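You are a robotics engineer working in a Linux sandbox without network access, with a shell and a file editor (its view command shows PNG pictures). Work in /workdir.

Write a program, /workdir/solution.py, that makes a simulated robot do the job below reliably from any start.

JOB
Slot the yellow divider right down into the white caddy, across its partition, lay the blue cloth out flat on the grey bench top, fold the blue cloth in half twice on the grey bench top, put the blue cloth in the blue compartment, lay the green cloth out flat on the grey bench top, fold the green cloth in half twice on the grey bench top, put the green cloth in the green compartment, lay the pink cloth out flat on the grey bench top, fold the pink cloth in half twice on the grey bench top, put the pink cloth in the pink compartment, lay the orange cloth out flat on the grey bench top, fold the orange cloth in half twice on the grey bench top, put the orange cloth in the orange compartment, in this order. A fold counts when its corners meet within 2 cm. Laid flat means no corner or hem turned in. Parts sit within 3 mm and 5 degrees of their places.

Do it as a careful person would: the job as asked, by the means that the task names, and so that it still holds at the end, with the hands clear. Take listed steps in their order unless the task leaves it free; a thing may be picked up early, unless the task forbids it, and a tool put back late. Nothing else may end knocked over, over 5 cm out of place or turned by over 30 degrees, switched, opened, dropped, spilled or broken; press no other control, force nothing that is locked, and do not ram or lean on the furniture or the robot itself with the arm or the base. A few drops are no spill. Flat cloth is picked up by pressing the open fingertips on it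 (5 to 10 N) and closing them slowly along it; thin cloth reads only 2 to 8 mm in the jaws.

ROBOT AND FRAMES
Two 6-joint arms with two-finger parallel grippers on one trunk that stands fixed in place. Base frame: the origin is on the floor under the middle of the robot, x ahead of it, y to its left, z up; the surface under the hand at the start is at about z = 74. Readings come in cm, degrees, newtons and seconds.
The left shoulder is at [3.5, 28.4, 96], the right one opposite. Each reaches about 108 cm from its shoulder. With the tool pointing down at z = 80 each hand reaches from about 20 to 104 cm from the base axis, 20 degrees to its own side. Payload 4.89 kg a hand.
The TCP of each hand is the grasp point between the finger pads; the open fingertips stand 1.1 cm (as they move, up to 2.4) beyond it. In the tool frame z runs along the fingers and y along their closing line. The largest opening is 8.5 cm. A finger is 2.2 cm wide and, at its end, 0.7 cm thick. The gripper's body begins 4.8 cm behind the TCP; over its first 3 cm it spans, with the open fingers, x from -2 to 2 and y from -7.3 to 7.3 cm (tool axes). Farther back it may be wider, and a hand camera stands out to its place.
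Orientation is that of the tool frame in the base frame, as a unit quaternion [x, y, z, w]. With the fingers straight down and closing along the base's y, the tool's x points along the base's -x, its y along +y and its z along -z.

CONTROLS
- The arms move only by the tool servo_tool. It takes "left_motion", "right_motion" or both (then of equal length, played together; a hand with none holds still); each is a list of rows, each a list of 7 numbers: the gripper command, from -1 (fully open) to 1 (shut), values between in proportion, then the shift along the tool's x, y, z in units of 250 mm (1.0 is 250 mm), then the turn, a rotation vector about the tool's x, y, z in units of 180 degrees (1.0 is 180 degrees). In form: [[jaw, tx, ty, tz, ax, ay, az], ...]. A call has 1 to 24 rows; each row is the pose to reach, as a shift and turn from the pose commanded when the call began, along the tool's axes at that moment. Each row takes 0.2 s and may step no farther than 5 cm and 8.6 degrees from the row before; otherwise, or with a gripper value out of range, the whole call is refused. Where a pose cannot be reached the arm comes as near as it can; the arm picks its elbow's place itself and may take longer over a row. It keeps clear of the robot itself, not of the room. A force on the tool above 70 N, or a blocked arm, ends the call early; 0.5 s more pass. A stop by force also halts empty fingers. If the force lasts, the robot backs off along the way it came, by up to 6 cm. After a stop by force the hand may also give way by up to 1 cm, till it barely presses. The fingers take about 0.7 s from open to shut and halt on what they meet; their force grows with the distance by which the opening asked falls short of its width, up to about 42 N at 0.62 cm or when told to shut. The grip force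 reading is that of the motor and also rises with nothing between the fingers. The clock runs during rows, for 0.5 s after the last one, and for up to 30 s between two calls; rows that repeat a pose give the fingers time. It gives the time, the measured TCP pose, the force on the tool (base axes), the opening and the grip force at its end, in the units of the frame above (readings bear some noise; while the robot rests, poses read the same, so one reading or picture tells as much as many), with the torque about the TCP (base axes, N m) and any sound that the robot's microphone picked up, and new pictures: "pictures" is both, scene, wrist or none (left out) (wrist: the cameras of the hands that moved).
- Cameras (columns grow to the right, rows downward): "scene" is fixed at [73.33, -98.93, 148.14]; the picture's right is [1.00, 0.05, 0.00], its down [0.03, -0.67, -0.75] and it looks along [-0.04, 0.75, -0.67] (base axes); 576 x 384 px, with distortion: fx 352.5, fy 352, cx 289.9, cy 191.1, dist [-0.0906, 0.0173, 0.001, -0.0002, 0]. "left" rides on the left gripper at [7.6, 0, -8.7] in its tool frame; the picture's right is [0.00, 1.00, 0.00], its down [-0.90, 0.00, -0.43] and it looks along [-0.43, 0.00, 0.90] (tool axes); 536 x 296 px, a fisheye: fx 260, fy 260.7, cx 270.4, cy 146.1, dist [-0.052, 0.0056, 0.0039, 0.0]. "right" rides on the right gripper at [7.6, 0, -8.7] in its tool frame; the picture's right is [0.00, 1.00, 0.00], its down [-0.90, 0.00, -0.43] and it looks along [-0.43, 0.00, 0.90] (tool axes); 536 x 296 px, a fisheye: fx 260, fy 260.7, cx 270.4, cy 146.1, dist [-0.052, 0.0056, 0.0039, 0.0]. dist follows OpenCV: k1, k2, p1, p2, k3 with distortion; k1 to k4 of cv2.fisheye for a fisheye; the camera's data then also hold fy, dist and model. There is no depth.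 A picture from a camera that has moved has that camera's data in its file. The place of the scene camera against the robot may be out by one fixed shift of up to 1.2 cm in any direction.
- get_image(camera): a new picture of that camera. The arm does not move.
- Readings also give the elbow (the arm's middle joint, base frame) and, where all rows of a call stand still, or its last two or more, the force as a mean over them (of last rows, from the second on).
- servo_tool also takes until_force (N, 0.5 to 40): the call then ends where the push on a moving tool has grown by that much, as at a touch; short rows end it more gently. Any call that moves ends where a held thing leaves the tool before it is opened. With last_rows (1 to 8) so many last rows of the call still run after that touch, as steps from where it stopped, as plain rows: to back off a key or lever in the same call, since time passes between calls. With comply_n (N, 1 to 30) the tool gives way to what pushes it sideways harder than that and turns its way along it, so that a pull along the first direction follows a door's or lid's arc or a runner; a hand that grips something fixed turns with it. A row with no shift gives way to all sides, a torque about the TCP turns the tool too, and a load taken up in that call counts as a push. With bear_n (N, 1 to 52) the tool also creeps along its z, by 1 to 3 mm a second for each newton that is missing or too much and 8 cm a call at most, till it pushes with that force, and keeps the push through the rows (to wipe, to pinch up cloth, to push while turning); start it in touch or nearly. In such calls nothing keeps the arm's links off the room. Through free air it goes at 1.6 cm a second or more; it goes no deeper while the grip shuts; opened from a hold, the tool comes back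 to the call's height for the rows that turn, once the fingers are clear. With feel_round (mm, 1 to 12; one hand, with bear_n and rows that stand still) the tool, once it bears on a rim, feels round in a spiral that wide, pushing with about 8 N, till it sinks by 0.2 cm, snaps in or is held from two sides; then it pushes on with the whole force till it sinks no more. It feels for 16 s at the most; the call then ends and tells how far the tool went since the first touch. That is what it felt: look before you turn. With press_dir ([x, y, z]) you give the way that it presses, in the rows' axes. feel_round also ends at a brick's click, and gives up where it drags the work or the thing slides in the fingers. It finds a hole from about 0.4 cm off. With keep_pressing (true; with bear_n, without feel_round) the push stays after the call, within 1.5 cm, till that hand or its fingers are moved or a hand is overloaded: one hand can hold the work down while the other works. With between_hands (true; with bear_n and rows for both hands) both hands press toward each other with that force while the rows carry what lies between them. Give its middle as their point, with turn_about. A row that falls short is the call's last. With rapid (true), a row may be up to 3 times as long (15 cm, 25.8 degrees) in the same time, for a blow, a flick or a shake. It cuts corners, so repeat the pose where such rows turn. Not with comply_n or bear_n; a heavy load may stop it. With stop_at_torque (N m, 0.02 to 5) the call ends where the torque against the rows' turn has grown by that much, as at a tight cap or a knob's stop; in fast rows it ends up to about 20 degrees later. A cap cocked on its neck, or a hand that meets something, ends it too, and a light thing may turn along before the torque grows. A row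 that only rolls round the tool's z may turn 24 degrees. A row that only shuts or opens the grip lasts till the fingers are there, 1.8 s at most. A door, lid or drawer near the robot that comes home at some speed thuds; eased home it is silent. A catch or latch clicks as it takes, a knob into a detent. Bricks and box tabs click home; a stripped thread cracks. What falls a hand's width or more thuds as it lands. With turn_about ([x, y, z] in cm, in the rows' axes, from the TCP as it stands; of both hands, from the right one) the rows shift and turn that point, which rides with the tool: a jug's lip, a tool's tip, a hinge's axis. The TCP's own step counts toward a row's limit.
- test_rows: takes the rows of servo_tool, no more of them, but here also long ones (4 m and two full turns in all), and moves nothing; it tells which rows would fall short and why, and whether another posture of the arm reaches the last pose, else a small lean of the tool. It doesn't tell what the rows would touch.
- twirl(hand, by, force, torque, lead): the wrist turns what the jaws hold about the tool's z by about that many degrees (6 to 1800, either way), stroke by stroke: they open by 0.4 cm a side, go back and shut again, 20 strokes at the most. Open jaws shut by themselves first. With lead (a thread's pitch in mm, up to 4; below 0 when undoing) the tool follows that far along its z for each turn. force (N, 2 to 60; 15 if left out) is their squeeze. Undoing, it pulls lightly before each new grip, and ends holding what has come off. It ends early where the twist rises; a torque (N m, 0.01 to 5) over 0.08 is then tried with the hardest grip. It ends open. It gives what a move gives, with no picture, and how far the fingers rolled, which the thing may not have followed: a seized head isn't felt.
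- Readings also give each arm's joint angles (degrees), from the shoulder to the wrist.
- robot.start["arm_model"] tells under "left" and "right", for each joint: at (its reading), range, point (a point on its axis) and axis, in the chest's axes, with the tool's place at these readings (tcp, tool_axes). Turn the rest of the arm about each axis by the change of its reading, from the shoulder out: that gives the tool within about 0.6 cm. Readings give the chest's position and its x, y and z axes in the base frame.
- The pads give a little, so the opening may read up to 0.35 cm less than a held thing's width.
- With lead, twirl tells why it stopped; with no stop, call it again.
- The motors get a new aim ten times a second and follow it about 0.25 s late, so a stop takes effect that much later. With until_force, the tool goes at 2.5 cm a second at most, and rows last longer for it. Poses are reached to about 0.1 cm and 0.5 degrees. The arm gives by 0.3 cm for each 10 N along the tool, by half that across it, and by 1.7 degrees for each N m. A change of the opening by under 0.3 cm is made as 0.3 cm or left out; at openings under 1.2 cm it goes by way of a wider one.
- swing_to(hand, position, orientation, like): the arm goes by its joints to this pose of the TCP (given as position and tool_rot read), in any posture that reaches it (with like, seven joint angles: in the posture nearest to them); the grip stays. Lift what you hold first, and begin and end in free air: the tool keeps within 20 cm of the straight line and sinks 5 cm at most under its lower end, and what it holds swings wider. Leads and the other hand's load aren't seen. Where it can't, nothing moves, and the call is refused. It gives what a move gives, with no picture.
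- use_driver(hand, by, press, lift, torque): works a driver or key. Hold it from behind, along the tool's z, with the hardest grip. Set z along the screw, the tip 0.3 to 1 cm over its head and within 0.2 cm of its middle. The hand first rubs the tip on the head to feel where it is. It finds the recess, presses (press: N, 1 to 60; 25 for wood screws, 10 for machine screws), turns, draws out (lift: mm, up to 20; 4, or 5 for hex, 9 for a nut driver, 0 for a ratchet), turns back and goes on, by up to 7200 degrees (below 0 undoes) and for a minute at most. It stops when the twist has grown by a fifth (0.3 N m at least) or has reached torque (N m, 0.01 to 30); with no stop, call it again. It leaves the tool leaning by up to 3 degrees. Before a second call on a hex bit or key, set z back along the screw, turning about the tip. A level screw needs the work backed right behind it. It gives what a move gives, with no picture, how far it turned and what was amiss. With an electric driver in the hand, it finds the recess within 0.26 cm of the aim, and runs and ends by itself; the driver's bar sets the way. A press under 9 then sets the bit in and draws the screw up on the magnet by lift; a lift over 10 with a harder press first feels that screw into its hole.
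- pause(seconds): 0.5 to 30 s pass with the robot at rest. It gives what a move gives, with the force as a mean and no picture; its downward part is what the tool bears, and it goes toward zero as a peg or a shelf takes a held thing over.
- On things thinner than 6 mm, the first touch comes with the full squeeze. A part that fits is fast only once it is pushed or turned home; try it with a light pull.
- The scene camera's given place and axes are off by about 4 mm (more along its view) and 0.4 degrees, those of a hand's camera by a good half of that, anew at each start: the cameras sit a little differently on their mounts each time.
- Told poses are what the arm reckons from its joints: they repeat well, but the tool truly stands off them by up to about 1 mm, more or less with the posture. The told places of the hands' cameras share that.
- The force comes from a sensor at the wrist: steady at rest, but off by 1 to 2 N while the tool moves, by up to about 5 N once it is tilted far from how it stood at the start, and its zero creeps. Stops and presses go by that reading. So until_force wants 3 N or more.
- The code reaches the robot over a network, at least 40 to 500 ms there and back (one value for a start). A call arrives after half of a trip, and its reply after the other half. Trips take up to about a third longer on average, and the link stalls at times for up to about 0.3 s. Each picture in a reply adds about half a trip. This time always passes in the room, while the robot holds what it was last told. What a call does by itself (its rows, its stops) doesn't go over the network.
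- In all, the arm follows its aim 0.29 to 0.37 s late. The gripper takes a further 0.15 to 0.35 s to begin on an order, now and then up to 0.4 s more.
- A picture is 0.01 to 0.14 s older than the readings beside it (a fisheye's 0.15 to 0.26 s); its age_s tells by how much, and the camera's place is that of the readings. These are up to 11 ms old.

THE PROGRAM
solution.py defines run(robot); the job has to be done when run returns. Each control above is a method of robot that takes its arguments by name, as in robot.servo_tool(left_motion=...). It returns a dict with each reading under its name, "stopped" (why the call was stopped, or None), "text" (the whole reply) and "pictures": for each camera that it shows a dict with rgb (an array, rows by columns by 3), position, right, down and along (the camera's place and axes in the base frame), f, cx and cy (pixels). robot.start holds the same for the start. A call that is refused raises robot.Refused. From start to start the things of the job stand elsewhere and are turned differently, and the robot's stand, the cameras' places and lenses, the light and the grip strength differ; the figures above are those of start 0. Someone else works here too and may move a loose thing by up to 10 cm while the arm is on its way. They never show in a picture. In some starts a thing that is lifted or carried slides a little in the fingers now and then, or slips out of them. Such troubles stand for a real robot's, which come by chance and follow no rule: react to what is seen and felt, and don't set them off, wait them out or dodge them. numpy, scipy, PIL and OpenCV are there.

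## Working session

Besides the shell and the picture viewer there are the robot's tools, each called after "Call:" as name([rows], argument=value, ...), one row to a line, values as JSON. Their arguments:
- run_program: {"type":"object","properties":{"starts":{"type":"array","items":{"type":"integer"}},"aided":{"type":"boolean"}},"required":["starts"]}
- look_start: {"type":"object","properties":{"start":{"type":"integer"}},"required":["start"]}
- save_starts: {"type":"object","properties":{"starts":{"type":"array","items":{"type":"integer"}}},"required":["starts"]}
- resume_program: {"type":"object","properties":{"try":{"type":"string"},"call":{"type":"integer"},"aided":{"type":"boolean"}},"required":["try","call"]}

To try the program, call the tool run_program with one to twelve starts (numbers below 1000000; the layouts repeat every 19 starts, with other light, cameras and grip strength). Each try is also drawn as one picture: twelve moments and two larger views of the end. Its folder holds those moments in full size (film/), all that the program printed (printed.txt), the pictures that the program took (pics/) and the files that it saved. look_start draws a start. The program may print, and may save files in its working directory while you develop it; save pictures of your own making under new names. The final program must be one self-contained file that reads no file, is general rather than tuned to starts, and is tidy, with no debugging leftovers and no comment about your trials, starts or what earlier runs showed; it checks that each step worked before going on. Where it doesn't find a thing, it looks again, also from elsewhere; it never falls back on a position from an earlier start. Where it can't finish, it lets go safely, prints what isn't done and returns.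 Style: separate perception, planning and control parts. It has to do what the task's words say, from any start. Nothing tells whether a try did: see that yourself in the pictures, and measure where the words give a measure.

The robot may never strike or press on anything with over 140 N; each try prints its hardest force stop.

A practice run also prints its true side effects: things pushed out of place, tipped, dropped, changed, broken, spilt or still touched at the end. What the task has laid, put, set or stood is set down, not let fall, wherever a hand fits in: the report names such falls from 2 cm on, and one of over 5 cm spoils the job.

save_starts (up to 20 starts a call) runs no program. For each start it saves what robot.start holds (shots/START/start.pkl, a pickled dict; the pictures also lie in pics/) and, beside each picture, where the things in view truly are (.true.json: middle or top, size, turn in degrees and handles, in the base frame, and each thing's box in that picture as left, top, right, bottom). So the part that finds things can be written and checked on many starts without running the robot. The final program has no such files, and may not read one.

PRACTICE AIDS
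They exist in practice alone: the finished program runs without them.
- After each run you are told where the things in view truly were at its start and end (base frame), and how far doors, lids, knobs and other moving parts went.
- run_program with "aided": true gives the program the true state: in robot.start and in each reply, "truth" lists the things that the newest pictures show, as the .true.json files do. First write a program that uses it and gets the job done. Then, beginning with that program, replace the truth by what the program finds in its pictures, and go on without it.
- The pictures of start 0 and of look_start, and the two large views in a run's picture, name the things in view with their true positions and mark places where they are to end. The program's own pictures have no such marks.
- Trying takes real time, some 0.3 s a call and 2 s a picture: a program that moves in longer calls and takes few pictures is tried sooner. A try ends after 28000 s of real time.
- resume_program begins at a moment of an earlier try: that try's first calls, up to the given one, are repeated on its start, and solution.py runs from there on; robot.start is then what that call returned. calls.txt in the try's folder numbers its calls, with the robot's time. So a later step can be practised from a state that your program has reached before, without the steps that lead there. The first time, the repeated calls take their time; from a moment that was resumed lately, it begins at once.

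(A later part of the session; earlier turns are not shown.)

```bash
cd /workdir && cat src/e15.py && cat src/dev.py src/dev2.py src/dev3.py src/cap.py
```

```text
OFFS = [(0,0),(0,5),(-5,0),(-15,0),(-10,0),(0,10),(5,0),(-10,5),(0,-5),(5,5),(-10,-5),(5,-10)]
def prelude(robot):
    lo = Lookout(Hands(Arms(robot), Reach(robot.start))); lo.survey()
    lo.bench.solids["stand"] = rectangle(lo.caddy.position + [0, 21, 0], 0, 34, 5)
    s = ClothStep(lo, "blue"); s.moves = iter(range(4)); s.leeway = 5
    s.near = np.array(TRUTH["blue cloth"]["centre"][:2])
    return lo, s
def first(s):
    H = s.hands
    c = s.see(38, 0.15); s.spread(c, s.spot()); c = s.see(48, 0.15); s.stroke(c); c = s.see(48, 0.15)
    if c.unevenness() > 0.3: s.stroke(c); c = s.see(48, 0.15)
    spot = s.spot(); plan = H.choose(first_folds(c, spot, s.room(), s.laid)); note_sides(s.colour, plan, 1)
    H.fold(plan); s.note_laid(spot, plan)
    return s.see(42, 0.4)
@dataclass(frozen=True)
class OverEdge(Laying):
    brink: float = 0.0
    def hanging(self, clearance=2.5): return self.track.at(self.brink - 4, self.free + clearance + 0.5)
    def descent(self):
        at = self.track.at
        return [at(self.brink - 4, 4), at(self.brink, 2.5), at(-1.5, 2.5, self.tilt), at(0, self.height, self.tilt)]
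def trial(robot):
    lo, s = prelude(robot); H, A = s.hands, s.arms
    v = VARS[OFFS.index(which(robot)) % len(VARS)]; print("VAR", v); edge = 43 + which(robot)[0]
    doubled = first(s); spot = s.spot(); options = []; free = 7.7 if v.get("deep") else 10.25
    for (line, swing), splay in itertools.product(midlines(doubled.frame, spot[2], 1.4), (6, 9, 12, 16, 20)):
        if line.span < CLOTH_SIDE / 2 and line.sense == 1:
            line = replace(line, splay=splay)
            track = line.moved(spot, -swing, free + 0.7 - CLOTH_SIDE / 4)
            options.append((5 * splay + abs(swing), OverEdge(line.at(0, 0.3, 0, 5.3), track, free, 8, v["tilt"], 0.7, edge - track.origin[0])))
    plan = H.choose(in_order(options)); note_sides("blue", plan, 2); poses = plan.grips
    ch = max(HANDS, key=lambda h: poses[h].xy @ s.laid); oh = OTHER[ch]; hist = []
    note = lambda tag: hist.append(f"{tag}{A.width(oh):.2f}/{A.width(ch):.2f}".replace("0.", "."))
    H.travel(*({hand: pose.raised(height) for hand, pose in poses.items()} for height in (0.9, 0.4, 0.18)))
    if v.get("deep"):
        A.play({h: [p.but(opening=w) for w in (*np.linspace(5.3, 1.4, 8), 1.4, 1.4)] for h, p in A.poses().items()}, bear_n=7); note("g")
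        A.move(H.lifts(HANDS, 0.9)); A.open(HANDS, 6.4)
        A.move([{h: p.raised(z).but(opening=6.4) for h, p in poses.items()} for z in (0.3, 0.0)])
    A.shut(poses, rows=8, bear_n=7); low = A.poses(); note("p")
    A.look(oh); A.look(ch); n = _N[0]
    for k in range(5):
        A.move(H.lifts(poses, 0.1, 0.2, 0.3, 0.5, 0.8)); note("l")
        if v.get("deep") or k == 4 or 0.45 <= A.width(oh) <= 0.62 and 0.26 < A.width(ch) < 0.65: break
        A.open(HANDS, 2.0)
        A.move([{h: p.raised(0.02).but(opening=2.0) for h, p in low.items()}])
        if k % 2 == v["full"]:
            A.play({h: [p.but(opening=w) for w in (2.0, *np.linspace(2.0, 7.0, 8), 7.0, 7.0)] for h, p in A.poses().items()}, bear_n=7)
            A.move(H.lifts(HANDS, 1.2)); A.move([{h: p.raised(z) for h, p in poses.items()} for z in (1.2, 1.2, 0.9, 0.4, 0.18)])
            A.shut(poses, rows=8, bear_n=7); note("P")
        else:
            A.shut(poses, rows=1); note("c")
    A.move(H.lifts(poses, 2.2)); w = [A.width(oh), A.width(ch)]
    A.follow(plan.ascent(s.reach), step=2.7); A.look(oh)
    hang = A.pose(oh).tips[2] - corners_of("blue")[order(), 2]
    H.lay(plan); open_corner = -unit(plan.turned(s.laid) + plan.track.way); s.note_laid(spot, plan)
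    cloth = s.see(30, 0.7); e = cloth.second_fold_error(open_corner)
    print("\nRES", v, n, "W", w, "len", fmt(abs(LAY[2][order()])), "curl", fmt(LAY["z"][order()]), "hang", fmt(hang), layers("blue", s.laid), f"E{e:.1f}")
    print("RES  ", *hist, "top", round(TRUTH["blue cloth"]["top_z"] - 74, 1), "splay", plan.track.splay)
    if v.get("deep"): return
    ways = []; _after(Hands, "lay", lambda self, r, p, *a: ways.append(p.track.way))
    ws = []; _after(Hands, "clamp", lambda self, r, c: ws.append([self.arms.width(h) for h in c.yaws]))
    s.stow(cloth, open_corner)
    print("\nRES    stow", ws, layers("blue", ways[-1]))
def run(robot):
    try: trial(Spy(robot))
    except Stop: print("VAR STOP")
    except Exception: print("RES", _tb.format_exc()[-150:].replace("\n", " "))
VARS = [dict(tilt=15, full=0), dict(deep=1, tilt=0), dict(tilt=15, full=1), dict(tilt=15, full=0), dict(deep=1, tilt=25), dict(tilt=15, full=1)]

# ---- dev only
import time as _time, pickle as _pickle, traceback as _tb
_LOG = open("log.txt", "w"); _T0 = _time.time(); TRUTH = {}; _N = [0]
def print(*x):
    _LOG.write(" ".join(map(str, x)) + "\n"); _LOG.flush()
np.set_printoptions(precision=2, suppress=True, linewidth=200)
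def which(robot):
    x, y, _ = TRUTH["white cloth caddy"]["centre"]; return round(x - 64), round(y + 42)
def _note(r):
    t = r.get("truth")
    if t:
        for x in (t.get("things") if isinstance(t, dict) else t): TRUTH[x["name"]] = x
class Stop(BaseException): pass
CAP = [1800]
class Spy:
    def __init__(s, robot):
        s._r = robot; s.start = robot.start; s.Refused = robot.Refused; _note(robot.start); s.last = robot.start
    def __getattr__(s, name):
        def call(**kw):
            if _time.time() - _T0 > CAP[0] and name == "test_rows": raise Stop
            _N[0] += 1
            r = getattr(s._r, name)(**kw); _note(r)
            who = ">".join(f.name for f in _tb.extract_stack()[-7:-1] if f.name not in ("play", "move", "go", "<module>", "_run_code", "_run_module_as_main", "run", "wrapped"))
            if name == "get_image":
                p = r["pictures"][kw["camera"]]
                _pickle.dump(dict(pic=p, cam=kw["camera"], truth=dict(TRUTH), who=who), open(f"v{_N[0]:04d}.pkl", "wb"))
                print(f"  #{_N[0]} {who} {kw['camera']}")
            elif name == "test_rows": print(f"  #{_N[0]} test", max(map(len, kw.values())), r["text"][:300].replace("\n", " | "))
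            elif "clock" in r:
                hs = [h for h in HANDS if h + "_motion" in kw]
                extra = [e for e in r["text"].split("chest axes")[-1].split("\n")[1:] if not e.startswith("truth")]
                print(f"  #{_N[0]} {_time.time()-_T0:.0f}s t={r['clock']} {who}", *[f"| {h[0]} {r[h+'_position']} F{r.get(h+'_mean force', r[h+'_contact_force'])} w{r[h+'_gripper_width']} g{r[h+'_grip_force']}" for h in hs], *([">>", extra] if extra else []))
            return r
        return call
def show(name):
    t = TRUTH.get(name)
    if t: print("TRUE", name, *([t["own_corners"], t["lies_open"], t["top_z"]] if "own_corners" in t else [t["centre"], t["yaw"], t.get("tilt")]))
def dist(name):
    t = TRUTH.get(name + " cloth")
    if not t or "own_corners" not in t: return "?"
    c = np.array(t["own_corners"]); return f"{[round(float(norm(c[i, :2] - c[j, :2])), 1) for i, j in ((0, 1), (1, 2), (2, 3), (3, 0), (0, 2), (1, 3))]} {(c[:, 2] - 74).round(1)} {t['lies_open']} top{round(t['top_z'] - 74, 1)}".replace(",", "")
def _after(cls, name, f):
    o = getattr(cls, name)
    def wrapped(self, *a, **k):
        r = None
        try: r = o(self, *a, **k); return r
        finally: f(self, r, *a)
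    setattr(cls, name, wrapped)
def _seen(self, c, colour, height, thickness, *a):
    head = "SEE", _N[0], colour, thickness, "|", f"t{self.arms.reply['clock']:.0f}"
    if c is None: print("VAR NOCLOTH")
    elif thickness < 0.3 and c.opened < 0.78: print(*head, round(c.opened, 2))
    else: print(*head, f"u{c.unevenness():.2f}" if thickness < 0.3 else f"{c.sides.round(1)} d{c.dent():.1f}", "| T", dist(colour))
_after(Lookout, "see_cloth", _seen)
_LOOK = [0]
_after(Arms, "look", lambda *a: _LOOK.__setitem__(0, _N[0]))
def _chosen(self, p, *a):
    if p is None: return
    f = lambda g: [(h[0], *[round(float(x), 1) for x in (*q.tips[:2], q.yaw, q.lean)]) for h, q in g.items()]
    if isinstance(p, Stroking): print("PLAN", _LOOK[0], repr(f(p.at(0, 0, 1.5))), "|", "st" + "/".join(f"{heading(t.way):.0f}" for t in p.tracks))
    else: print("PLAN", _LOOK[0], repr(f(p.grips)), "|", len(p.grips), f"way{heading(p.track.way):.0f} ", f"t{p.tilt}" * (p.tilt not in (0, 40)), f"d{p.drag}" * (p.drag == 4))
_after(Hands, "choose", _chosen)
_after(Hands, "pinch", lambda self, r, poses: print("W", [self.arms.width(h) for h in poses]))
_after(Hands, "clamp", lambda self, r, c: print("W", [self.arms.width(h) for h in c.yaws]))
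_after(Hands, "stretch", lambda self, r, p: r and print("SPAN", round(r.track.span)))
_after(Hands, "slot", lambda self, r, *a: print("VAR SLOT", r and round(r, 2), self.arms.reply["clock"]))
_after(DividerStep, "feel_in_slot", lambda self, r: (print("FELT", r and (r.position, round(r.dip, 2))), show("yellow divider")))
_after(Cloth, "first_fold_error", lambda self, r, w: print(f"E{r:.2f}"))
_after(Cloth, "second_fold_error", lambda self, r, w: print(f"E{r:.2f} st{self.stagger(w):.1f}"))
_se = stowing_error
def stowing_error(view, caddy, colour, w):
    r = _se(view, caddy, colour, w); print("SEE", _N[0], colour, 1.0, f"| E{r:.2f} | T", dist(colour)); return r
def label_in_place(view, caddy, colour):
    print(f"L{view.share_of(colour, caddy.to_base(along_sides(on_label(colour, LABEL_SIDE - 1.6), 10))):.2f}"); return True
_run = run
def run(robot):
    try: _run(Spy(robot))
    except Stop: print("VAR STOP")
    except Exception: print("VAR", _tb.format_exc()[-700:])
LAY = {}
def corners_of(colour): return np.array(TRUTH[colour + " cloth"]["own_corners"])
def note_sides(colour, plan, k):
    if colour + " cloth" not in TRUTH: return
    h, g = next(iter(plan.grips.items())); way = direction(heading(plan.track.way) - plan.track.yaws[h] + g.yaw)
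    LAY[k] = (corners_of(colour)[:, :2] - np.mean([p.tips[:2] for p in plan.grips.values()], 0)) @ way
    LAY["z"] = corners_of(colour)[:, 2] - 74
def order(): return np.argsort([{(0, 0): 0, (1, 0): 1, (1, 1): 2, (0, 1): 3}[int(a > 0), int(b > 0)] for a, b in zip(LAY[1], LAY[2])])
def fmt(v): return "[" + " ".join(f"{x:.1f}" for x in v) + "]"
def layers(colour, way):
    c = corners_of(colour)[order()]; m = np.array(TRUTH[colour + " cloth"]["centre"]); q = c[:, :2] - c[0, :2]
    lat = leftward(way) * np.sign((c[:, :2].mean(0) - m[:2]) @ leftward(way))
    return f"MAX {norm(c[:, None, :2] - c[:, :2]).max():.1f} long{fmt(-q[1:] @ way)} lat{fmt(q[1:] @ lat)} z{fmt(c[:, 2] - 74)}"
_AM = {'left': {'at': [10.23, 14.58, 0.0, 92.03, 106.61, 90.01, 10.23], 'range': [[-170.0, 170.0], [-95.0, 112.0], [0.0, 0.0], [2.0, 164.0], [-66.0, 273.0], [-170.0, 170.0], [-175.0, 175.0]], 'point': [[6.0, 42.0, 0.0], [3.55, 28.42, 0.0], [3.55, 28.42, 0.0], [16.41, 39.41, 41.13], [53.37, 32.74, 29.92], [51.12, 20.24, 29.92], [60.96, 18.47, 19.92]], 'axis': [[0.0, 0.0, -1.0], [0.1776, 0.9841, 0.0], [0.0, 0.0, 0.0], [0.1776, 0.9841, 0.0], [-0.1776, -0.9841, 0.0], [0.9841, -0.1776, -0.0001], [0.0001, -0.0003, 1.0]], 'slides': [False, False, False, False, False, False, False], 'tcp': [60.96, 18.47, 5.72], 'tool_axes': [[-1.0, 0.0, 0.0001], [0.0, 1.0, 0.0003], [-0.0001, 0.0003, -1.0]]}, 'right': {'at': [-4.86, -7.1, 0.0, 104.7, 97.55, 89.95, -4.87], 'range': [[-170.0, 170.0], [-95.0, 112.0], [0.0, 0.0], [2.0, 164.0], [-66.0, 273.0], [-170.0, 170.0], [-175.0, 175.0]], 'point': [[6.0, -42.0, 0.0], [7.17, -28.25, 0.0], [7.17, -28.25, 0.0], [0.83, -40.86, 42.17], [39.54, -44.15, 36.98], [40.62, -31.49, 36.98], [50.57, -32.33, 26.98]], 'axis': [[0.0, 0.0, 1.0], [0.0846, 0.9964, 0.0], [0.0, 0.0, 0.0], [0.0846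, 0.9964, 0.0], [-0.0846, -0.9964, 0.0], [-0.9964, 0.0846, 0.0009], [-0.0009, 0.0009, -1.0]], 'slides': [False, False, False, False, False, False, False], 'tcp': [50.56, -32.32, 12.77], 'tool_axes': [[-1.0, -0.0003, 0.0009], [-0.0003, 1.0, 0.0009], [-0.0009, 0.0009, -1.0]]}}
def resumed(robot):
    robot = Spy(robot); robot.start = dict(robot.start)
    robot.start.setdefault("arm_model", _AM)
    lo = Lookout(Hands(Arms(robot), Reach(robot.start))); lo.arms.look("scene")
    lo.note_caddy(Placed(at_height(np.array(TRUTH["grey bench top"]["top"]) - [6, 29.3, 0], 74.37), 0.0)); lo.reach.bench_z = 73.92
    lo.bench.solids["stand"] = rectangle(lo.caddy.position + [0, 21, 0], 0, *STAND_SIZE)
    return lo
CAP[0] = 1800
```

```bash
cd /workdir && cat src/p2_cloth.py src/p5_control.py; sed -n 1,60p src/p3_plan.py
```

```text
# ---- the cloths and the room on the bench ----------------------------------------------

@dataclass
class Corner:
    """A corner of a cloth's outline."""
    tip: np.ndarray
    ahead: np.ndarray  # the way its side runs, anticlockwise round the cloth
    behind: np.ndarray  # the way its other side runs
    straight: tuple  # how far each of these two sides runs straight
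    place: float  # how far along the outline it lies
    promise: float  # how much it looks like one of the cloth's own four corners, lying flat
    pointed: float  # 1 for a right or sharp angle, less for a blunt one


@dataclass
class Hem:
    """A side of a cloth that lies nearly flat."""
    ends: np.ndarray
    outward: np.ndarray
    short: np.ndarray  # at either end, how much of the cloth's length is missing between this side and the opposite one
    nicks: np.ndarray  # at either end, how much of the corner is missing


class Cloth:
    """A cloth's outline as seen from above."""

    STEP = 0.2

    def __init__(self, outline, top):
        self.top = top
        outline = ndimage.gaussian_filter1d(outline, 1.5, axis=0, mode="wrap")
        run = np.r_[0, np.cumsum(norm(np.roll(outline, -1, 0) - outline))]
        self.perimeter = run[-1]
        places = np.arange(0, self.perimeter, self.STEP)
        self.outline = np.stack([np.interp(places, run[:-1], c, period=self.perimeter) for c in outline.T], -1)
        self.area = area(self.outline)
        self.opened = self.area / CLOTH_SIDE ** 2
        self.middle = centroid(self.outline)
        outward = -leftward(unit(np.roll(self.outline, -2, 0) - np.roll(self.outline, 2, 0)))
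        self.whole = bool(top.read(top.seen, self.outline + 0.5 * outward).min() > 0.5)
        beside, beyond = (top.read(top.hsv[..., 2], self.outline + gap * outward) for gap in (0.7, 2.0))
        self.shadow = np.clip(1 - beside / (beyond + 1e-6), 0, 0.3)

    def stretch_of(self, index, start, end):
        """The indices of the outline between two distances from one of its points."""
        return (index + np.round(np.linspace(start, end, int(abs(end - start) / self.STEP) + 1) / self.STEP)
                ).astype(int) % len(self.outline)

    def corners(self):
        reach = int(1.6 / self.STEP)
        ahead = np.roll(self.outline, -reach, 0) - self.outline
        before = self.outline - np.roll(self.outline, reach, 0)
        bend = np.degrees(np.arctan2(cross(before, ahead), (before * ahead).sum(1)))
        peaks = (bend > 30) & (bend == ndimage.maximum_filter1d(bend, 2 * reach + 1, mode="wrap"))
        return [self.corner_at(index) for index in np.flatnonzero(peaks)]

    def corner_at(self, index):
        lines, straight, roughness = [], [], 0.0
        for sense in (1, -1):
            near = self.outline[self.stretch_of(index, 0.8 * sense, 3.8 * sense)]
            point, way = fit_line(near)
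            lines.append((point, way))
            roughness = max(roughness, cross(way, near - point).std())
            far = self.outline[self.stretch_of(index, 0.8 * sense, CLOTH_SIDE * sense)] - point
            astray = abs(cross(way, far)) > 0.25 + 0.08 * (far @ way)
            straight.append(0.8 + self.STEP * np.argmax(np.r_[astray, True]))
        (_, ahead), (_, behind) = lines
        angle = np.degrees(np.arctan2(cross(ahead, behind), ahead @ behind)) % 360
        tip = crossing(*lines) if 60 < angle < 135 else self.outline[index]
        blunt = norm(tip - self.outline[index])
        shadow = self.shadow[self.stretch_of(index, -4, 4)].mean()
        doubt = (((angle - 90) / 14) ** 2 + (roughness / 0.11) ** 2 + (max(blunt - 0.4, 0) / 0.7) ** 2
                 + (max(shadow - 0.01, 0) / 0.04) ** 2 + (3 / min(straight)) ** 2)
        return Corner(tip if blunt < 1.2 else self.outline[index], ahead, behind, tuple(straight),
                      index * self.STEP, float(1 / (1 + doubt / 3) ** 2), float(np.clip((145 - angle) / 45, 0, 1)))

    @cached_property
    def frame(self):
        """The corners, anticlockwise, of the four straight sides that fit the outline best."""
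        box = rectangle(*bounding_box(self.outline))
        sides = []
        for a, b in zip(box, np.roll(box, -1, 0)):
            point, way = a, unit(b - a)
            share = (self.outline - a) @ way / norm(b - a)
            for tolerance in (1.2, 0.5, 0.3):
                near = (abs(cross(way, self.outline - point)) < tolerance) & (abs(share - 0.5) < 0.4)
                if near.sum() * self.STEP > 0.3 * norm(b - a):
                    point, way = fit_line(self.outline[near][np.argsort(share[near])])
            sides.append((point, way))
        return np.array([crossing(sides[k - 1], sides[k]) for k in range(4)])

    @property
    def sides(self):
        return norm(np.roll(self.frame, -1, 0) - self.frame)

    def dent(self):
        """How far the outline strays from its frame."""
        return max(abs(depth_inside(self.outline, point)) for point in along_sides(self.frame, 12))

    def unevenness(self):
        """By how much the outline falls short of that of a flat cloth; zero or less if nothing is turned in."""
        diagonals = np.ptp(self.outline @ unit(self.frame[:2] - self.frame[2:]).T, axis=0)
        return max(CLOTH_SIDE - 1.0 - self.sides.min(), self.dent() - 1.0, np.sqrt(2) * CLOTH_SIDE - 1.9 - diagonals.min())

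    def hems(self):
        for k in range(4):
            a, b, c, d = np.roll(self.frame, -k, 0)
            yield Hem(np.array([a, b]), -leftward(unit(b - a)), np.clip(CLOTH_SIDE - 0.3 - norm([d - a, c - b]), 0, 4),
                      np.array([max(-depth_inside(self.outline, end), 0) for end in (a, b)]))

    def stagger(self, toward):
        """How far apart the layers of a folded cloth end at the corner that lies toward a direction."""
        before, corner, after = np.roll(self.frame, 1 - np.argmax(self.frame @ toward), 0)[:3]
        near = self.outline[norm(self.outline - corner) < 9]
        ways = unit(corner - before), unit(corner - after)
        tips = [near[np.argmax(near @ (outward + 0.25 * along))] for outward, along in (ways, ways[::-1])]
        return float(norm(tips[0] - tips[1]))

    def first_fold_error(self, crease):
        """By how much the outline falls short of that of a well doubled cloth; zero or less if the corners meet."""
        stagger = max(self.stagger(sense * leftward(crease) - crease) for sense in (1, -1))
        widths, lengths = np.sort(self.sides).reshape(2, 2)
        return max(lengths[1] - CLOTH_SIDE - 0.65, CLOTH_SIDE - 1.5 - lengths[0], widths[1] - CLOTH_SIDE / 2 - 0.75,
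                   stagger - 1.4, self.dent() - 1.3)

    def second_fold_error(self, open_corner):
        """The same for a cloth that is folded twice."""
        return max(self.sides.max() - CLOTH_SIDE / 2 - 0.42, self.stagger(open_corner) - 1.5, self.dent() - 1.2)


def fit_line(points):
    """A point on the line through the points, and the way that they run along it."""
    middle = points.mean(0)
    way = np.linalg.svd(points - middle, full_matrices=False)[2][0]
    return middle, way if way @ (points[-1] - points[0]) >= 0 else -way


def crossing(first, second):
    (p, u), (q, v) = first, second
    return p + u * cross(q - p, v) / cross(u, v)


def find_cloth(view, colour, z, near, ignore=None):
    """The cloth of a colour near a place, or None. What lies in the polygon 'ignore' is left out."""
    top = TopView(view, z, near, 30, 0.12)
    wanted = ~top.filled(ignore) if ignore is not None else True
    core = top.mask(colour) & wanted
    rough = top.outlines(core, 45)
    if not rough:
        return None
    patch = top.filled(rough[0])
    hue, saturation = COLOURS[colour][0], np.median(top.hsv[..., 1][patch & core])
    mask = (abs(wrap(top.hsv[..., 0] - hue)) < COLOURS[colour][1] + 4) & (top.hsv[..., 1] > 0.5 * saturation)
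    mask &= ndimage.binary_dilation(patch, iterations=12) & wanted
    return Cloth(top.outlines(ndimage.binary_closing(mask | patch & ndimage.binary_erosion(patch, iterations=4),
                                                     iterations=2), 0)[0], top)


def stowing_error(view, caddy, colour, open_corner):
    """By how much a cloth falls short of lying folded within its compartment. Its outline takes in its label."""
    middle = caddy.to_base([*LABELS[colour], 0.3])
    cloth = find_cloth(view, colour, middle[2], middle)
    if cloth is None or not label_covered(view, caddy, colour):
        return np.inf
    farthest = abs(caddy.to_own(at_height(cloth.outline, middle[2]))[:, :2] - LABELS[colour]).max()
    return max(farthest - 9.2, cloth.sides.max() - 14.8, cloth.stagger(open_corner) - 1.4)


def places_in_caddy(view, caddy, colour):
    """The places, clear of the caddy's walls, that show a cloth's colour; those off its own label first."""
    places = [place for label in sorted(LABELS, key=lambda label: label == colour) for place in on_label(label, 5)]
    return [caddy.to_base(place) for place in places
            if view.share_of(colour, caddy.to_base(at_height(along_sides(rectangle(place, 0, 3, 3), 3), 0.5))) > 0.8]


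class BenchMap:
    """What covers the bench, kept up to date from the pictures."""

    CENTRE, HALF, CELL = (65.0, 0.0), 70, 0.5

    def __init__(self):
        steps = np.arange(int(2 * self.HALF / self.CELL) + 1) * self.CELL - self.HALF
        self.xy = self.CENTRE + np.stack(np.meshgrid(steps, steps, indexing="ij"), -1)
        self.known, self.blocked = np.zeros((2, len(steps), len(steps)), bool)
        self.cloths = {colour: self.known.copy() for colour in CLOTHS}
        self.solids = {}  # the outlines of the caddy and of the divider's stand

    def cells(self, polygon):
        points = np.round((polygon - self.xy[0, 0]) / self.CELL).astype(np.int32)[:, ::-1]
        return cv2.fillPoly(np.zeros(self.known.shape, np.uint8), [points.copy()], 1) > 0

    def update(self, view, bench_z):
        top = TopView(view, bench_z, self.CENTRE, self.HALF, self.CELL)
        seen = top.seen & (norm(self.xy - view.position[:2]) < view.position[2] - bench_z)
        self.known |= seen
        bare, outside = seen.copy(), ~self.cells(self.solids["caddy"])
        for colour, layer in self.cloths.items():
            cloth = ndimage.binary_opening(top.mask(colour) & outside, iterations=2)
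            layer[seen] = ndimage.binary_fill_holes(ndimage.binary_dilation(cloth, iterations=2))[seen]
            bare &= ~layer
        self.blocked[bare] = ((top.hsv[..., 1] > 0.14) | (top.hsv[..., 2] < 0.64))[bare]

    def place_of(self, colour):
        patches, count = ndimage.label(self.cloths[colour])
        sizes = np.bincount(patches.ravel())[1:] * self.CELL ** 2
        return self.xy[patches == 1 + np.argmax(sizes)].mean(0) if count and sizes.max() > 60 else None

    def forget(self, colour):
        self.cloths[colour][:] = False

    def cloths_in(self, polygon):
        inside = self.cells(polygon)
        return [colour for colour, layer in self.cloths.items() if layer[inside].sum() * self.CELL ** 2 > 25]


class Room:
    """What is in one cloth's way on the bench: other cloths less so than hard things and the bench's end."""

    def __init__(self, bench, colour):
        self.bench = bench
        hard = [ndimage.binary_opening(bench.blocked | ~bench.known, iterations=2), *map(bench.cells, bench.solids.values())]
        soft = [layer for other, layer in bench.cloths.items() if other != colour]
        self.hindrance = np.float32(np.any(soft, 0) + 2.0 * np.any(hard, 0))

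    def crowding(self, polygon):
        return self.hindrance[self.bench.cells(polygon)].sum() * self.bench.CELL ** 2

    def fingers_fit(self, place):
        return (self.crowding(rectangle(place, 0, 8, 8)) < 110
                and all(depth_inside(outline, place) < -3.2 for outline in self.bench.solids.values()))


# ======================================================================================
# Control
# ======================================================================================

class Arms:
    """Moves the hands through poses of the base frame, and takes pictures."""

    MOST_ROWS = 24

    def __init__(self, robot):
        self.robot = robot
        self.reply = robot.start
        self.opening = {hand: self.width(hand) if self.width(hand) > 1.0 else 0.0 for hand in HANDS}
        self.tint = {}
        self.mount_error = {}

    def width(self, hand):
        return min(self.reply[f"{hand}_gripper_width"], FULL_OPENING)

    def pose(self, hand):
        axes = Rotation.from_quat(self.reply[f"{hand}_tool_rot"]).as_matrix()
        yaw, pitch, roll = Rotation.from_matrix(axes @ np.diag([-1.0, 1.0, -1.0])).as_euler("ZYX", degrees=True)
        joints = self.reply[f"{hand}_joint angles"]
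        yaw = wrap(yaw, about=SIDE[hand] * (joints[-1] - joints[0]))
        return Pose(np.array(self.reply[f"{hand}_position"], float), yaw, -pitch, self.opening[hand], roll)

    def poses(self, hands=HANDS):
        return {hand: self.pose(hand) for hand in hands}

    def view_of(self, camera, picture):
        if camera not in self.tint:
            self.tint[camera] = View.tint_of(picture)
        return View(picture, self.tint[camera], self.mount_error.get(camera))

    def look(self, camera):
        return self.view_of(camera, self.robot.get_image(camera=camera)["pictures"][camera])

    def jaw_command(self, opening):
        return 1 - 2 * np.clip(opening, LEAST_OPENING, FULL_OPENING) / FULL_OPENING if opening > 0.01 else 1.0

    def rows(self, paths):
        """The controls' arguments for equally long lists of poses, one row for each."""
        motions = {}
        for hand, now in self.poses(paths).items():
            rows, turned = motions.setdefault(f"{hand}_motion", []), np.zeros(3)
            for pose in paths[hand]:
                short = Rotation.from_matrix(now.axes.T @ pose.axes).as_rotvec() / np.pi
                long = short - 2 * unit(short)
                turned = short if norm(short - turned) <= norm(long - turned) else long
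                shift = now.axes.T @ (pose.position - now.position) / 25.0
                rows.append(np.r_[self.jaw_command(pose.opening), shift, turned].tolist())
        return motions

    def paths(self, stages, step, step_turn=8.0):
        """Divides the straight ways between stages into rows. Each stage gives poses for the same hands."""
        paths = {hand: [pose] for hand, pose in self.poses(stages[0]).items()}
        for stage in stages:
            legs = {hand: (paths[hand][-1], stage[hand]) for hand in paths}
            count = int(np.ceil(max(max(norm(b.position - a.position) / step, 1,
                                        np.hypot(abs(b.yaw - a.yaw) + abs(b.roll - a.roll), b.lean - a.lean) / step_turn)
                                    for a, b in legs.values())))
            for hand, (a, b) in legs.items():
                paths[hand] += [a.toward(b, (row + 1) / count) for row in range(count)]
        return {hand: path[1:] for hand, path in paths.items()}

    def can_follow(self, stages):
        """Asks the robot whether the arms would get through the stages."""
        paths = {hand: path[:self.MOST_ROWS] for hand, path in self.paths(stages, 100, 120).items()}
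        try:
            reply = self.robot.test_rows(**self.rows(paths))
        except self.robot.Refused:
            return True
        return not any(f"{hand} hand would fall short" in reply for hand in HANDS)

    def play(self, paths, **options):
        """Plays equally long lists of poses. Gives why it stopped, or None."""
        try:
            self.reply = self.robot.servo_tool(**self.rows(paths), **options)
        except self.robot.Refused as refusal:
            raise Trouble(f"a move was refused ({refusal})") from refusal
        for hand, path in paths.items():
            self.opening[hand] = path[-1].opening
        return self.reply["stopped"]

    def move(self, stages, step=4.5, **options):
        """Moves hands together along straight lines through stages. Gives why it stopped, or None."""
        paths = self.paths(stages, step)
        while any(paths.values()):
            part = {hand: path[:self.MOST_ROWS] for hand, path in paths.items()}
            stopped, done = self.play(part, **options), self.MOST_ROWS
            if stopped and "left the tool" in stopped and all(self.opening[hand] > 0 for hand in part):
                done = int(np.argmin(sum(norm([pose.position for pose in path] - self.pose(hand).position)
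                                         for hand, path in part.items())))
            elif stopped:
                return stopped
            elif "bear_n" not in options and not self.arrive({hand: path[-1] for hand, path in part.items()}, step):
                return "a hand fell short of its goal"
            paths = {hand: path[done:] for hand, path in paths.items()}
        return None

    def is_at(self, hand, goal):
        now = self.pose(hand)
        return norm(now.position - goal.position) < 1.0 and abs(now.yaw - goal.yaw) + abs(now.lean - goal.lean) < 5

    def arrive(self, goals, step):
        """Whether the hands are at their goals, or get there at a second go."""
        if not all(self.is_at(*item) for item in goals.items()):
            self.play({hand: path[:self.MOST_ROWS] for hand, path in self.paths([goals] * 2, step).items()})
        return all(self.is_at(*item) for item in goals.items())

    def follow(self, stages, **options):
        """A move that has to reach its end."""
        stopped = self.move(stages, **options)
        if stopped:
            raise Trouble(stopped)

    def shut(self, hands, rows=3, **options):
        """Shuts the fingers in even steps, with the hands at rest."""
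        return self.play({hand: [now.but(opening=width) for width in
                                 (*np.linspace(now.opening, LEAST_OPENING, rows), 0.0, 0.0)]
                          for hand, now in self.poses(hands).items()}, **options)

    def open(self, hands, opening):
        self.play({hand: [now.but(opening=opening)] * 2 for hand, now in self.poses(hands).items()})


# ======================================================================================
# Planning
# ======================================================================================

CAMERA_IN_TOOL = np.array([7.6, 0.0, -8.7])
FINGERTIP_HALF_SIZE = np.array([1.1, 0.7])
FINGER_RISE = 1.3  # how far the fingertips draw back as they open


@dataclass(frozen=True)
class Pose:
    """A pose of a hand. At yaw 0 and lean 0 the fingers point down and close along the base's y;
    a positive lean swings them away from the hand's camera."""
    position: np.ndarray
    yaw: float = 0.0
    lean: float = 0.0
    opening: float = FULL_OPENING
    roll: float = 0.0

    @property
    def axes(self):
        return turn("ZYX", [self.yaw, -self.lean, self.roll]) @ np.diag([-1.0, 1.0, -1.0])

    @property
    def xy(self):
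        return self.position[:2]

    @property
    def tips(self):
        return self.position + (FINGERTIP - FINGER_RISE * (self.opening / FULL_OPENING) ** 2) * self.axes[:, 2]

    def but(self, **changes):
        return replace(self, **changes)

    def at(self, xy=None, z=None):
        return self.but(position=at_height(self.xy if xy is None else xy, self.position[2] if z is None else z))

    def raised(self, by):
        return self.at(z=self.position[2] + by)

    def toward(self, other, share):
        return Pose(*(a + share * (b - a) for a, b in zip(vars(self).values(), vars(other).values())))


def touching(xy, z, yaw, opening=0.0, tilt=(0.0, 0.0)):
    """The pose that has the fingertips over a place and their lowest edge at a height.

    'tilt' points the way that the wrist leans; its length is the angle.
    """
    pose = Pose(at_height(xy, z), yaw, -direction(yaw) @ tilt, opening, -leftward(direction(yaw)) @ tilt)
    edge = abs(pose.axes[2, :2]) @ (FINGERTIP_HALF_SIZE + [0, opening / 2])
    return pose.but(position=2 * pose.position - pose.tips).raised(edge)


def viewpoint(xy, z, yaw=0.0, lean=-14.0):
    """The pose that puts the hand's camera over a place, which then shows clear of the fingers."""
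    pose = Pose(at_height(xy, z), yaw, lean)
    return pose.but(position=pose.position - pose.axes @ CAMERA_IN_TOOL)
```

```bash
cd /workdir && ls; ls tries | tail -40; cat sheet.py | head -60; cat res.sh lg.sh; sed -n 60,170p src/p3_plan.py
```

```text
__pycache__
build.sh
col.py
ed.py
film.py
hang.py
lg.sh
lib.py
ml.sh
mock.py
mont.py
old
peek.py
pics
pl.py
res.sh
runs
sheet.py
shots
solution.py
src
start0
t1.py
t10.py
t11.py
t2.py
t3.py
t4.py
t5.py
t6.py
t7.py
t8.py
t9.py
tv.py
v
ws.py
z.py
zj.py
import sys,ast
from tv import *
run=sys.argv[1]; cols=int(sys.argv[2]) if len(sys.argv)>2 else 9; only=sys.argv[3].split(',') if len(sys.argv)>3 else None; T=[]
quiet=len(sys.argv)>4
for d in sorted(glob.glob(f'runs/{run}' if 'start' in run else f'runs/{run}_*')):
    if not quiet: print('\n==',d[5:],end='')
    L=open(d+'/log.txt').read().split('\n'); plans={}; [plans.setdefault(int(l.split()[1]),[]).extend(ast.literal_eval(l.split(' ',2)[2].split('|')[0])) for l in L if l.startswith('PLAN')]
    for l in L:
        if l.startswith('  #') or not l: continue
        if l.startswith('PLAN'): l='>'+l.split('|')[1]
        if not quiet: print(('\n' if l.startswith(('SEE','VAR')) else '')+' '.join(l.replace(',','').split()).replace('[ ','[').replace('SEE ',''),end=' ')
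        if l.startswith('SEE'):
            _,n,cl,th=l.split()[:4]; n=int(n); th=float(th)
            if only and str(th) not in only and cl not in only: continue
            f=f'{d}/v{n:04d}.pkl'; x=load(f); t=x['truth'].get(cl+' cloth')
            c=find_cloth(x['view'],cl,74+th,t['centre'] if t else x['view'].position,CAD(x['truth']) if th<1 else None)
            half=20 if th<.3 else 15 if th<.6 else 10
            top=TopView(x['view'],74+th,c.middle if c else x['view'].position,half,half/110); im,px=draw(top)
            for k,p in enumerate(t['own_corners'] if t else []): cv2.circle(im,px(p),3,(0,255,255) if p[2]<74.9 else (255,255,0),1)
            if c and th<.3:
                for k in c.corners():
                    if k.promise>0.05: cv2.putText(im,f"{k.promise*100:.0f}",px(k.tip),0,0.4,(0,0,200),1)
            for h,a,b,yaw,_ in plans.get(n,[]): cv2.polylines(im,[np.array([px(q) for q in rectangle((a,b),yaw,2.2,4)])],True,(255,255,255))
            cv2.putText(im,f"{d.split('start')[1]}#{n}",(2,11),0,0.45,(0,0,255),1); T.append(im)
if T: mont(T,'v/a.png',cols,1)
for d in runs/$1_*; do echo -n "${d##*start} "; grep -A3 "^RES" $d/log.txt | grep -E "^RES|Trouble" | sed "s/RES *//; s/[',:{}]//g" | cut -c1-230 | tr '\n' ' '; echo; done | sort -k2,5
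#!/bin/bash
awk -v a=$2 -v b=$3 '{n=substr($1,2)+0} /^  #/ && n>=a && n<=b && $2!="test"' runs/$1/log.txt | sed 's/ [0-9]*s t=/ /; s/[a-z_]*>\([a-z_]\)/\1/g; s/ g[0-9.]*//g; s/, / /g' | cut -c1-${4:-170}

class Reach:
    """A simple model of the two arms: what they reach and how near they come to each other."""

    def __init__(self, start):
        self.bench_z = NOMINAL_BENCH_Z
        self.base = {}
        for hand in HANDS:
            model = start["arm_model"][hand]
            joints = np.array(model["point"]) + start["chest position"]
            tcp = np.array(model["tcp"]) + start["chest position"]
            sideways = np.array(model["axis"][1])
            in_plane = joints - np.outer(joints @ sideways, sideways)
            self.base[hand] = joints[0]
            self.length = norm(in_plane[3] - in_plane[1]) + norm(in_plane[4] - in_plane[3])
            self.offset = abs((joints[5] - joints[0]) @ sideways)
            self.hand_length = abs((joints[5] - tcp) @ model["axis"][6])
            self.wrist_length = abs((joints[6] - joints[5]) @ model["axis"][5])

    def wrist(self, pose):
        return pose.position - self.hand_length * pose.axes[:, 2]

    def bearing(self, hand, xy):
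        """The heading of the arm's plane; the hand can turn nearly half a turn either way from it."""
        ray = np.asarray(xy)[:2] - self.base[hand][:2]
        return heading(ray) + SIDE[hand] * np.degrees(np.arcsin(min(1.0, self.offset / norm(ray))))

    def spare(self, hand, pose):
        """How much of the arm's length is left over in this pose."""
        ray = self.wrist(pose) - self.base[hand]
        forward = np.sqrt(max(norm(ray[:2]) ** 2 - self.offset ** 2, 0.0)) - self.wrist_length
        return self.length - np.hypot(forward, ray[2])

    def reaches(self, hand, pose):
        wrist = self.wrist(pose)
        return (wrist[0] > self.base[hand][0] + 16.5 and self.spare(hand, pose) > 2.5
                and abs(pose.yaw - self.bearing(hand, wrist)) < 165)

    def allows(self, *stages):
        return all(all(self.reaches(*item) for item in poses.items()) and self.gap(self.with_rests(poses)) > 1.5
                   for poses in stages)

    def passes(self, first, last):
        """Whether the arms keep clear of each other on the straight way between two pairs of poses."""
        least = min(3.3, self.gap(first), max(self.gap(last), 1.5)) - 0.3
        return all(self.gap({hand: first[hand].toward(last[hand], share) for hand in HANDS}) > least
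                   for share in np.linspace(0.1, 1, 10))

    def drawn_in(self, hand, pose):
        """The pose, moved toward the arm's base as far as it takes to reach it with ease."""
        for _ in range(60):
            if self.spare(hand, pose) > 4:
                break
            pose = pose.at(pose.xy + unit(self.base[hand][:2] - pose.xy))
        return pose

    def balls(self, hand, pose):
        """Middles and radii of balls that cover the hand, its camera, the wrist and the forearm."""
        wrist = self.wrist(pose)
        forward = at_height(direction(self.bearing(hand, wrist)), 0)
        outward = SIDE[hand] * at_height(leftward(forward), 0)
        bend = wrist - self.wrist_length * forward
        spread = 2.0 + pose.opening / 3
        in_tool = [(0, pose.opening / 2, 0), (0, -pose.opening / 2, 0), (0, spread, -6), (0, -spread, -6),
                   CAMERA_IN_TOOL, (0, 0, -12), (0, 0, -18)]
        on_arm = [wrist, (wrist + bend) / 2, bend, bend + 6 * outward]
        on_arm += [bend + self.offset * outward - back * forward for back in (0, 8, 16)]
        middles = np.vstack([pose.position + np.array(in_tool) @ pose.axes.T, on_arm])
        return middles, np.array([2.0, 2.0, 2.8, 2.8, 3.2, 4.8, 4.8] + [5.0] * len(on_arm))

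    def gap(self, poses):
        """The least distance between the two arms."""
        (a, radii_a), (b, radii_b) = (self.balls(hand, poses[hand]) for hand in HANDS)
        return float((norm(a[:, None] - b) - radii_a[:, None] - radii_b).min())

    def rest(self, hand, yaw=0.0):
        """A pose out of the way of the other hand and of its camera."""
        return Pose(at_height(self.base[hand][:2] + [40.0, SIDE[hand] * 8.0], self.bench_z + 30),
                    float(np.clip(yaw, -120, 120)))

    def with_rests(self, poses, now=None):
        return {hand: poses.get(hand) or self.rest(hand, now[hand].yaw if now else 0.0) for hand in HANDS}

    def route(self, now, goals):
        """The stages that take the hands to goals, over the things on the bench and round each other."""
        goals = self.with_rests(goals, now)
        clear = self.bench_z + FINGERTIP + 7
        first, last = ({hand: pose.at(z=max(pose.position[2], clear)) for hand, pose in poses.items()}
                       for poses in (now, goals))
        ways = [[]] + [[{**first, hand: last[hand]}] for hand in HANDS]
        for hand in HANDS:
            aside = self.rest(hand, first[hand].yaw)
            ways.append([{**first, hand: aside}, {**last, hand: aside}])
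        apart = [self.with_rests({}, poses) for poses in (first, last)]
        via = next((via for via in ways if all(map(self.passes, [first] + via, via + [last]))), apart)
        stages = [first]
        for stage in (*via, last):
            midway = {hand: stages[-1][hand].toward(stage[hand], 0.5) for hand in HANDS}
            if min(self.spare(*item) for item in midway.items()) < 2.5:
                stages.append({hand: self.drawn_in(hand, pose) for hand, pose in midway.items()})
            stages.append(stage)
        return stages + [goals]

    def lookout(self, hand, xy, z, yaw):
        """The pose, turned as little as may be from a yaw, from which a hand looks down on a place."""
        wished = [viewpoint(xy, z, angle) for angle in range(-120, 121, 30)]
        options = [(self.drawn_in(hand, pose), pose) for pose in wished]
        return min(((norm(pose.xy - wish.xy) + abs(pose.yaw - yaw) / 30, pose) for pose, wish in options
                    if self.allows({hand: pose})), key=lambda option: option[0], default=(np.inf, None))

ls: cannot access 'tries': No such file or directory
```

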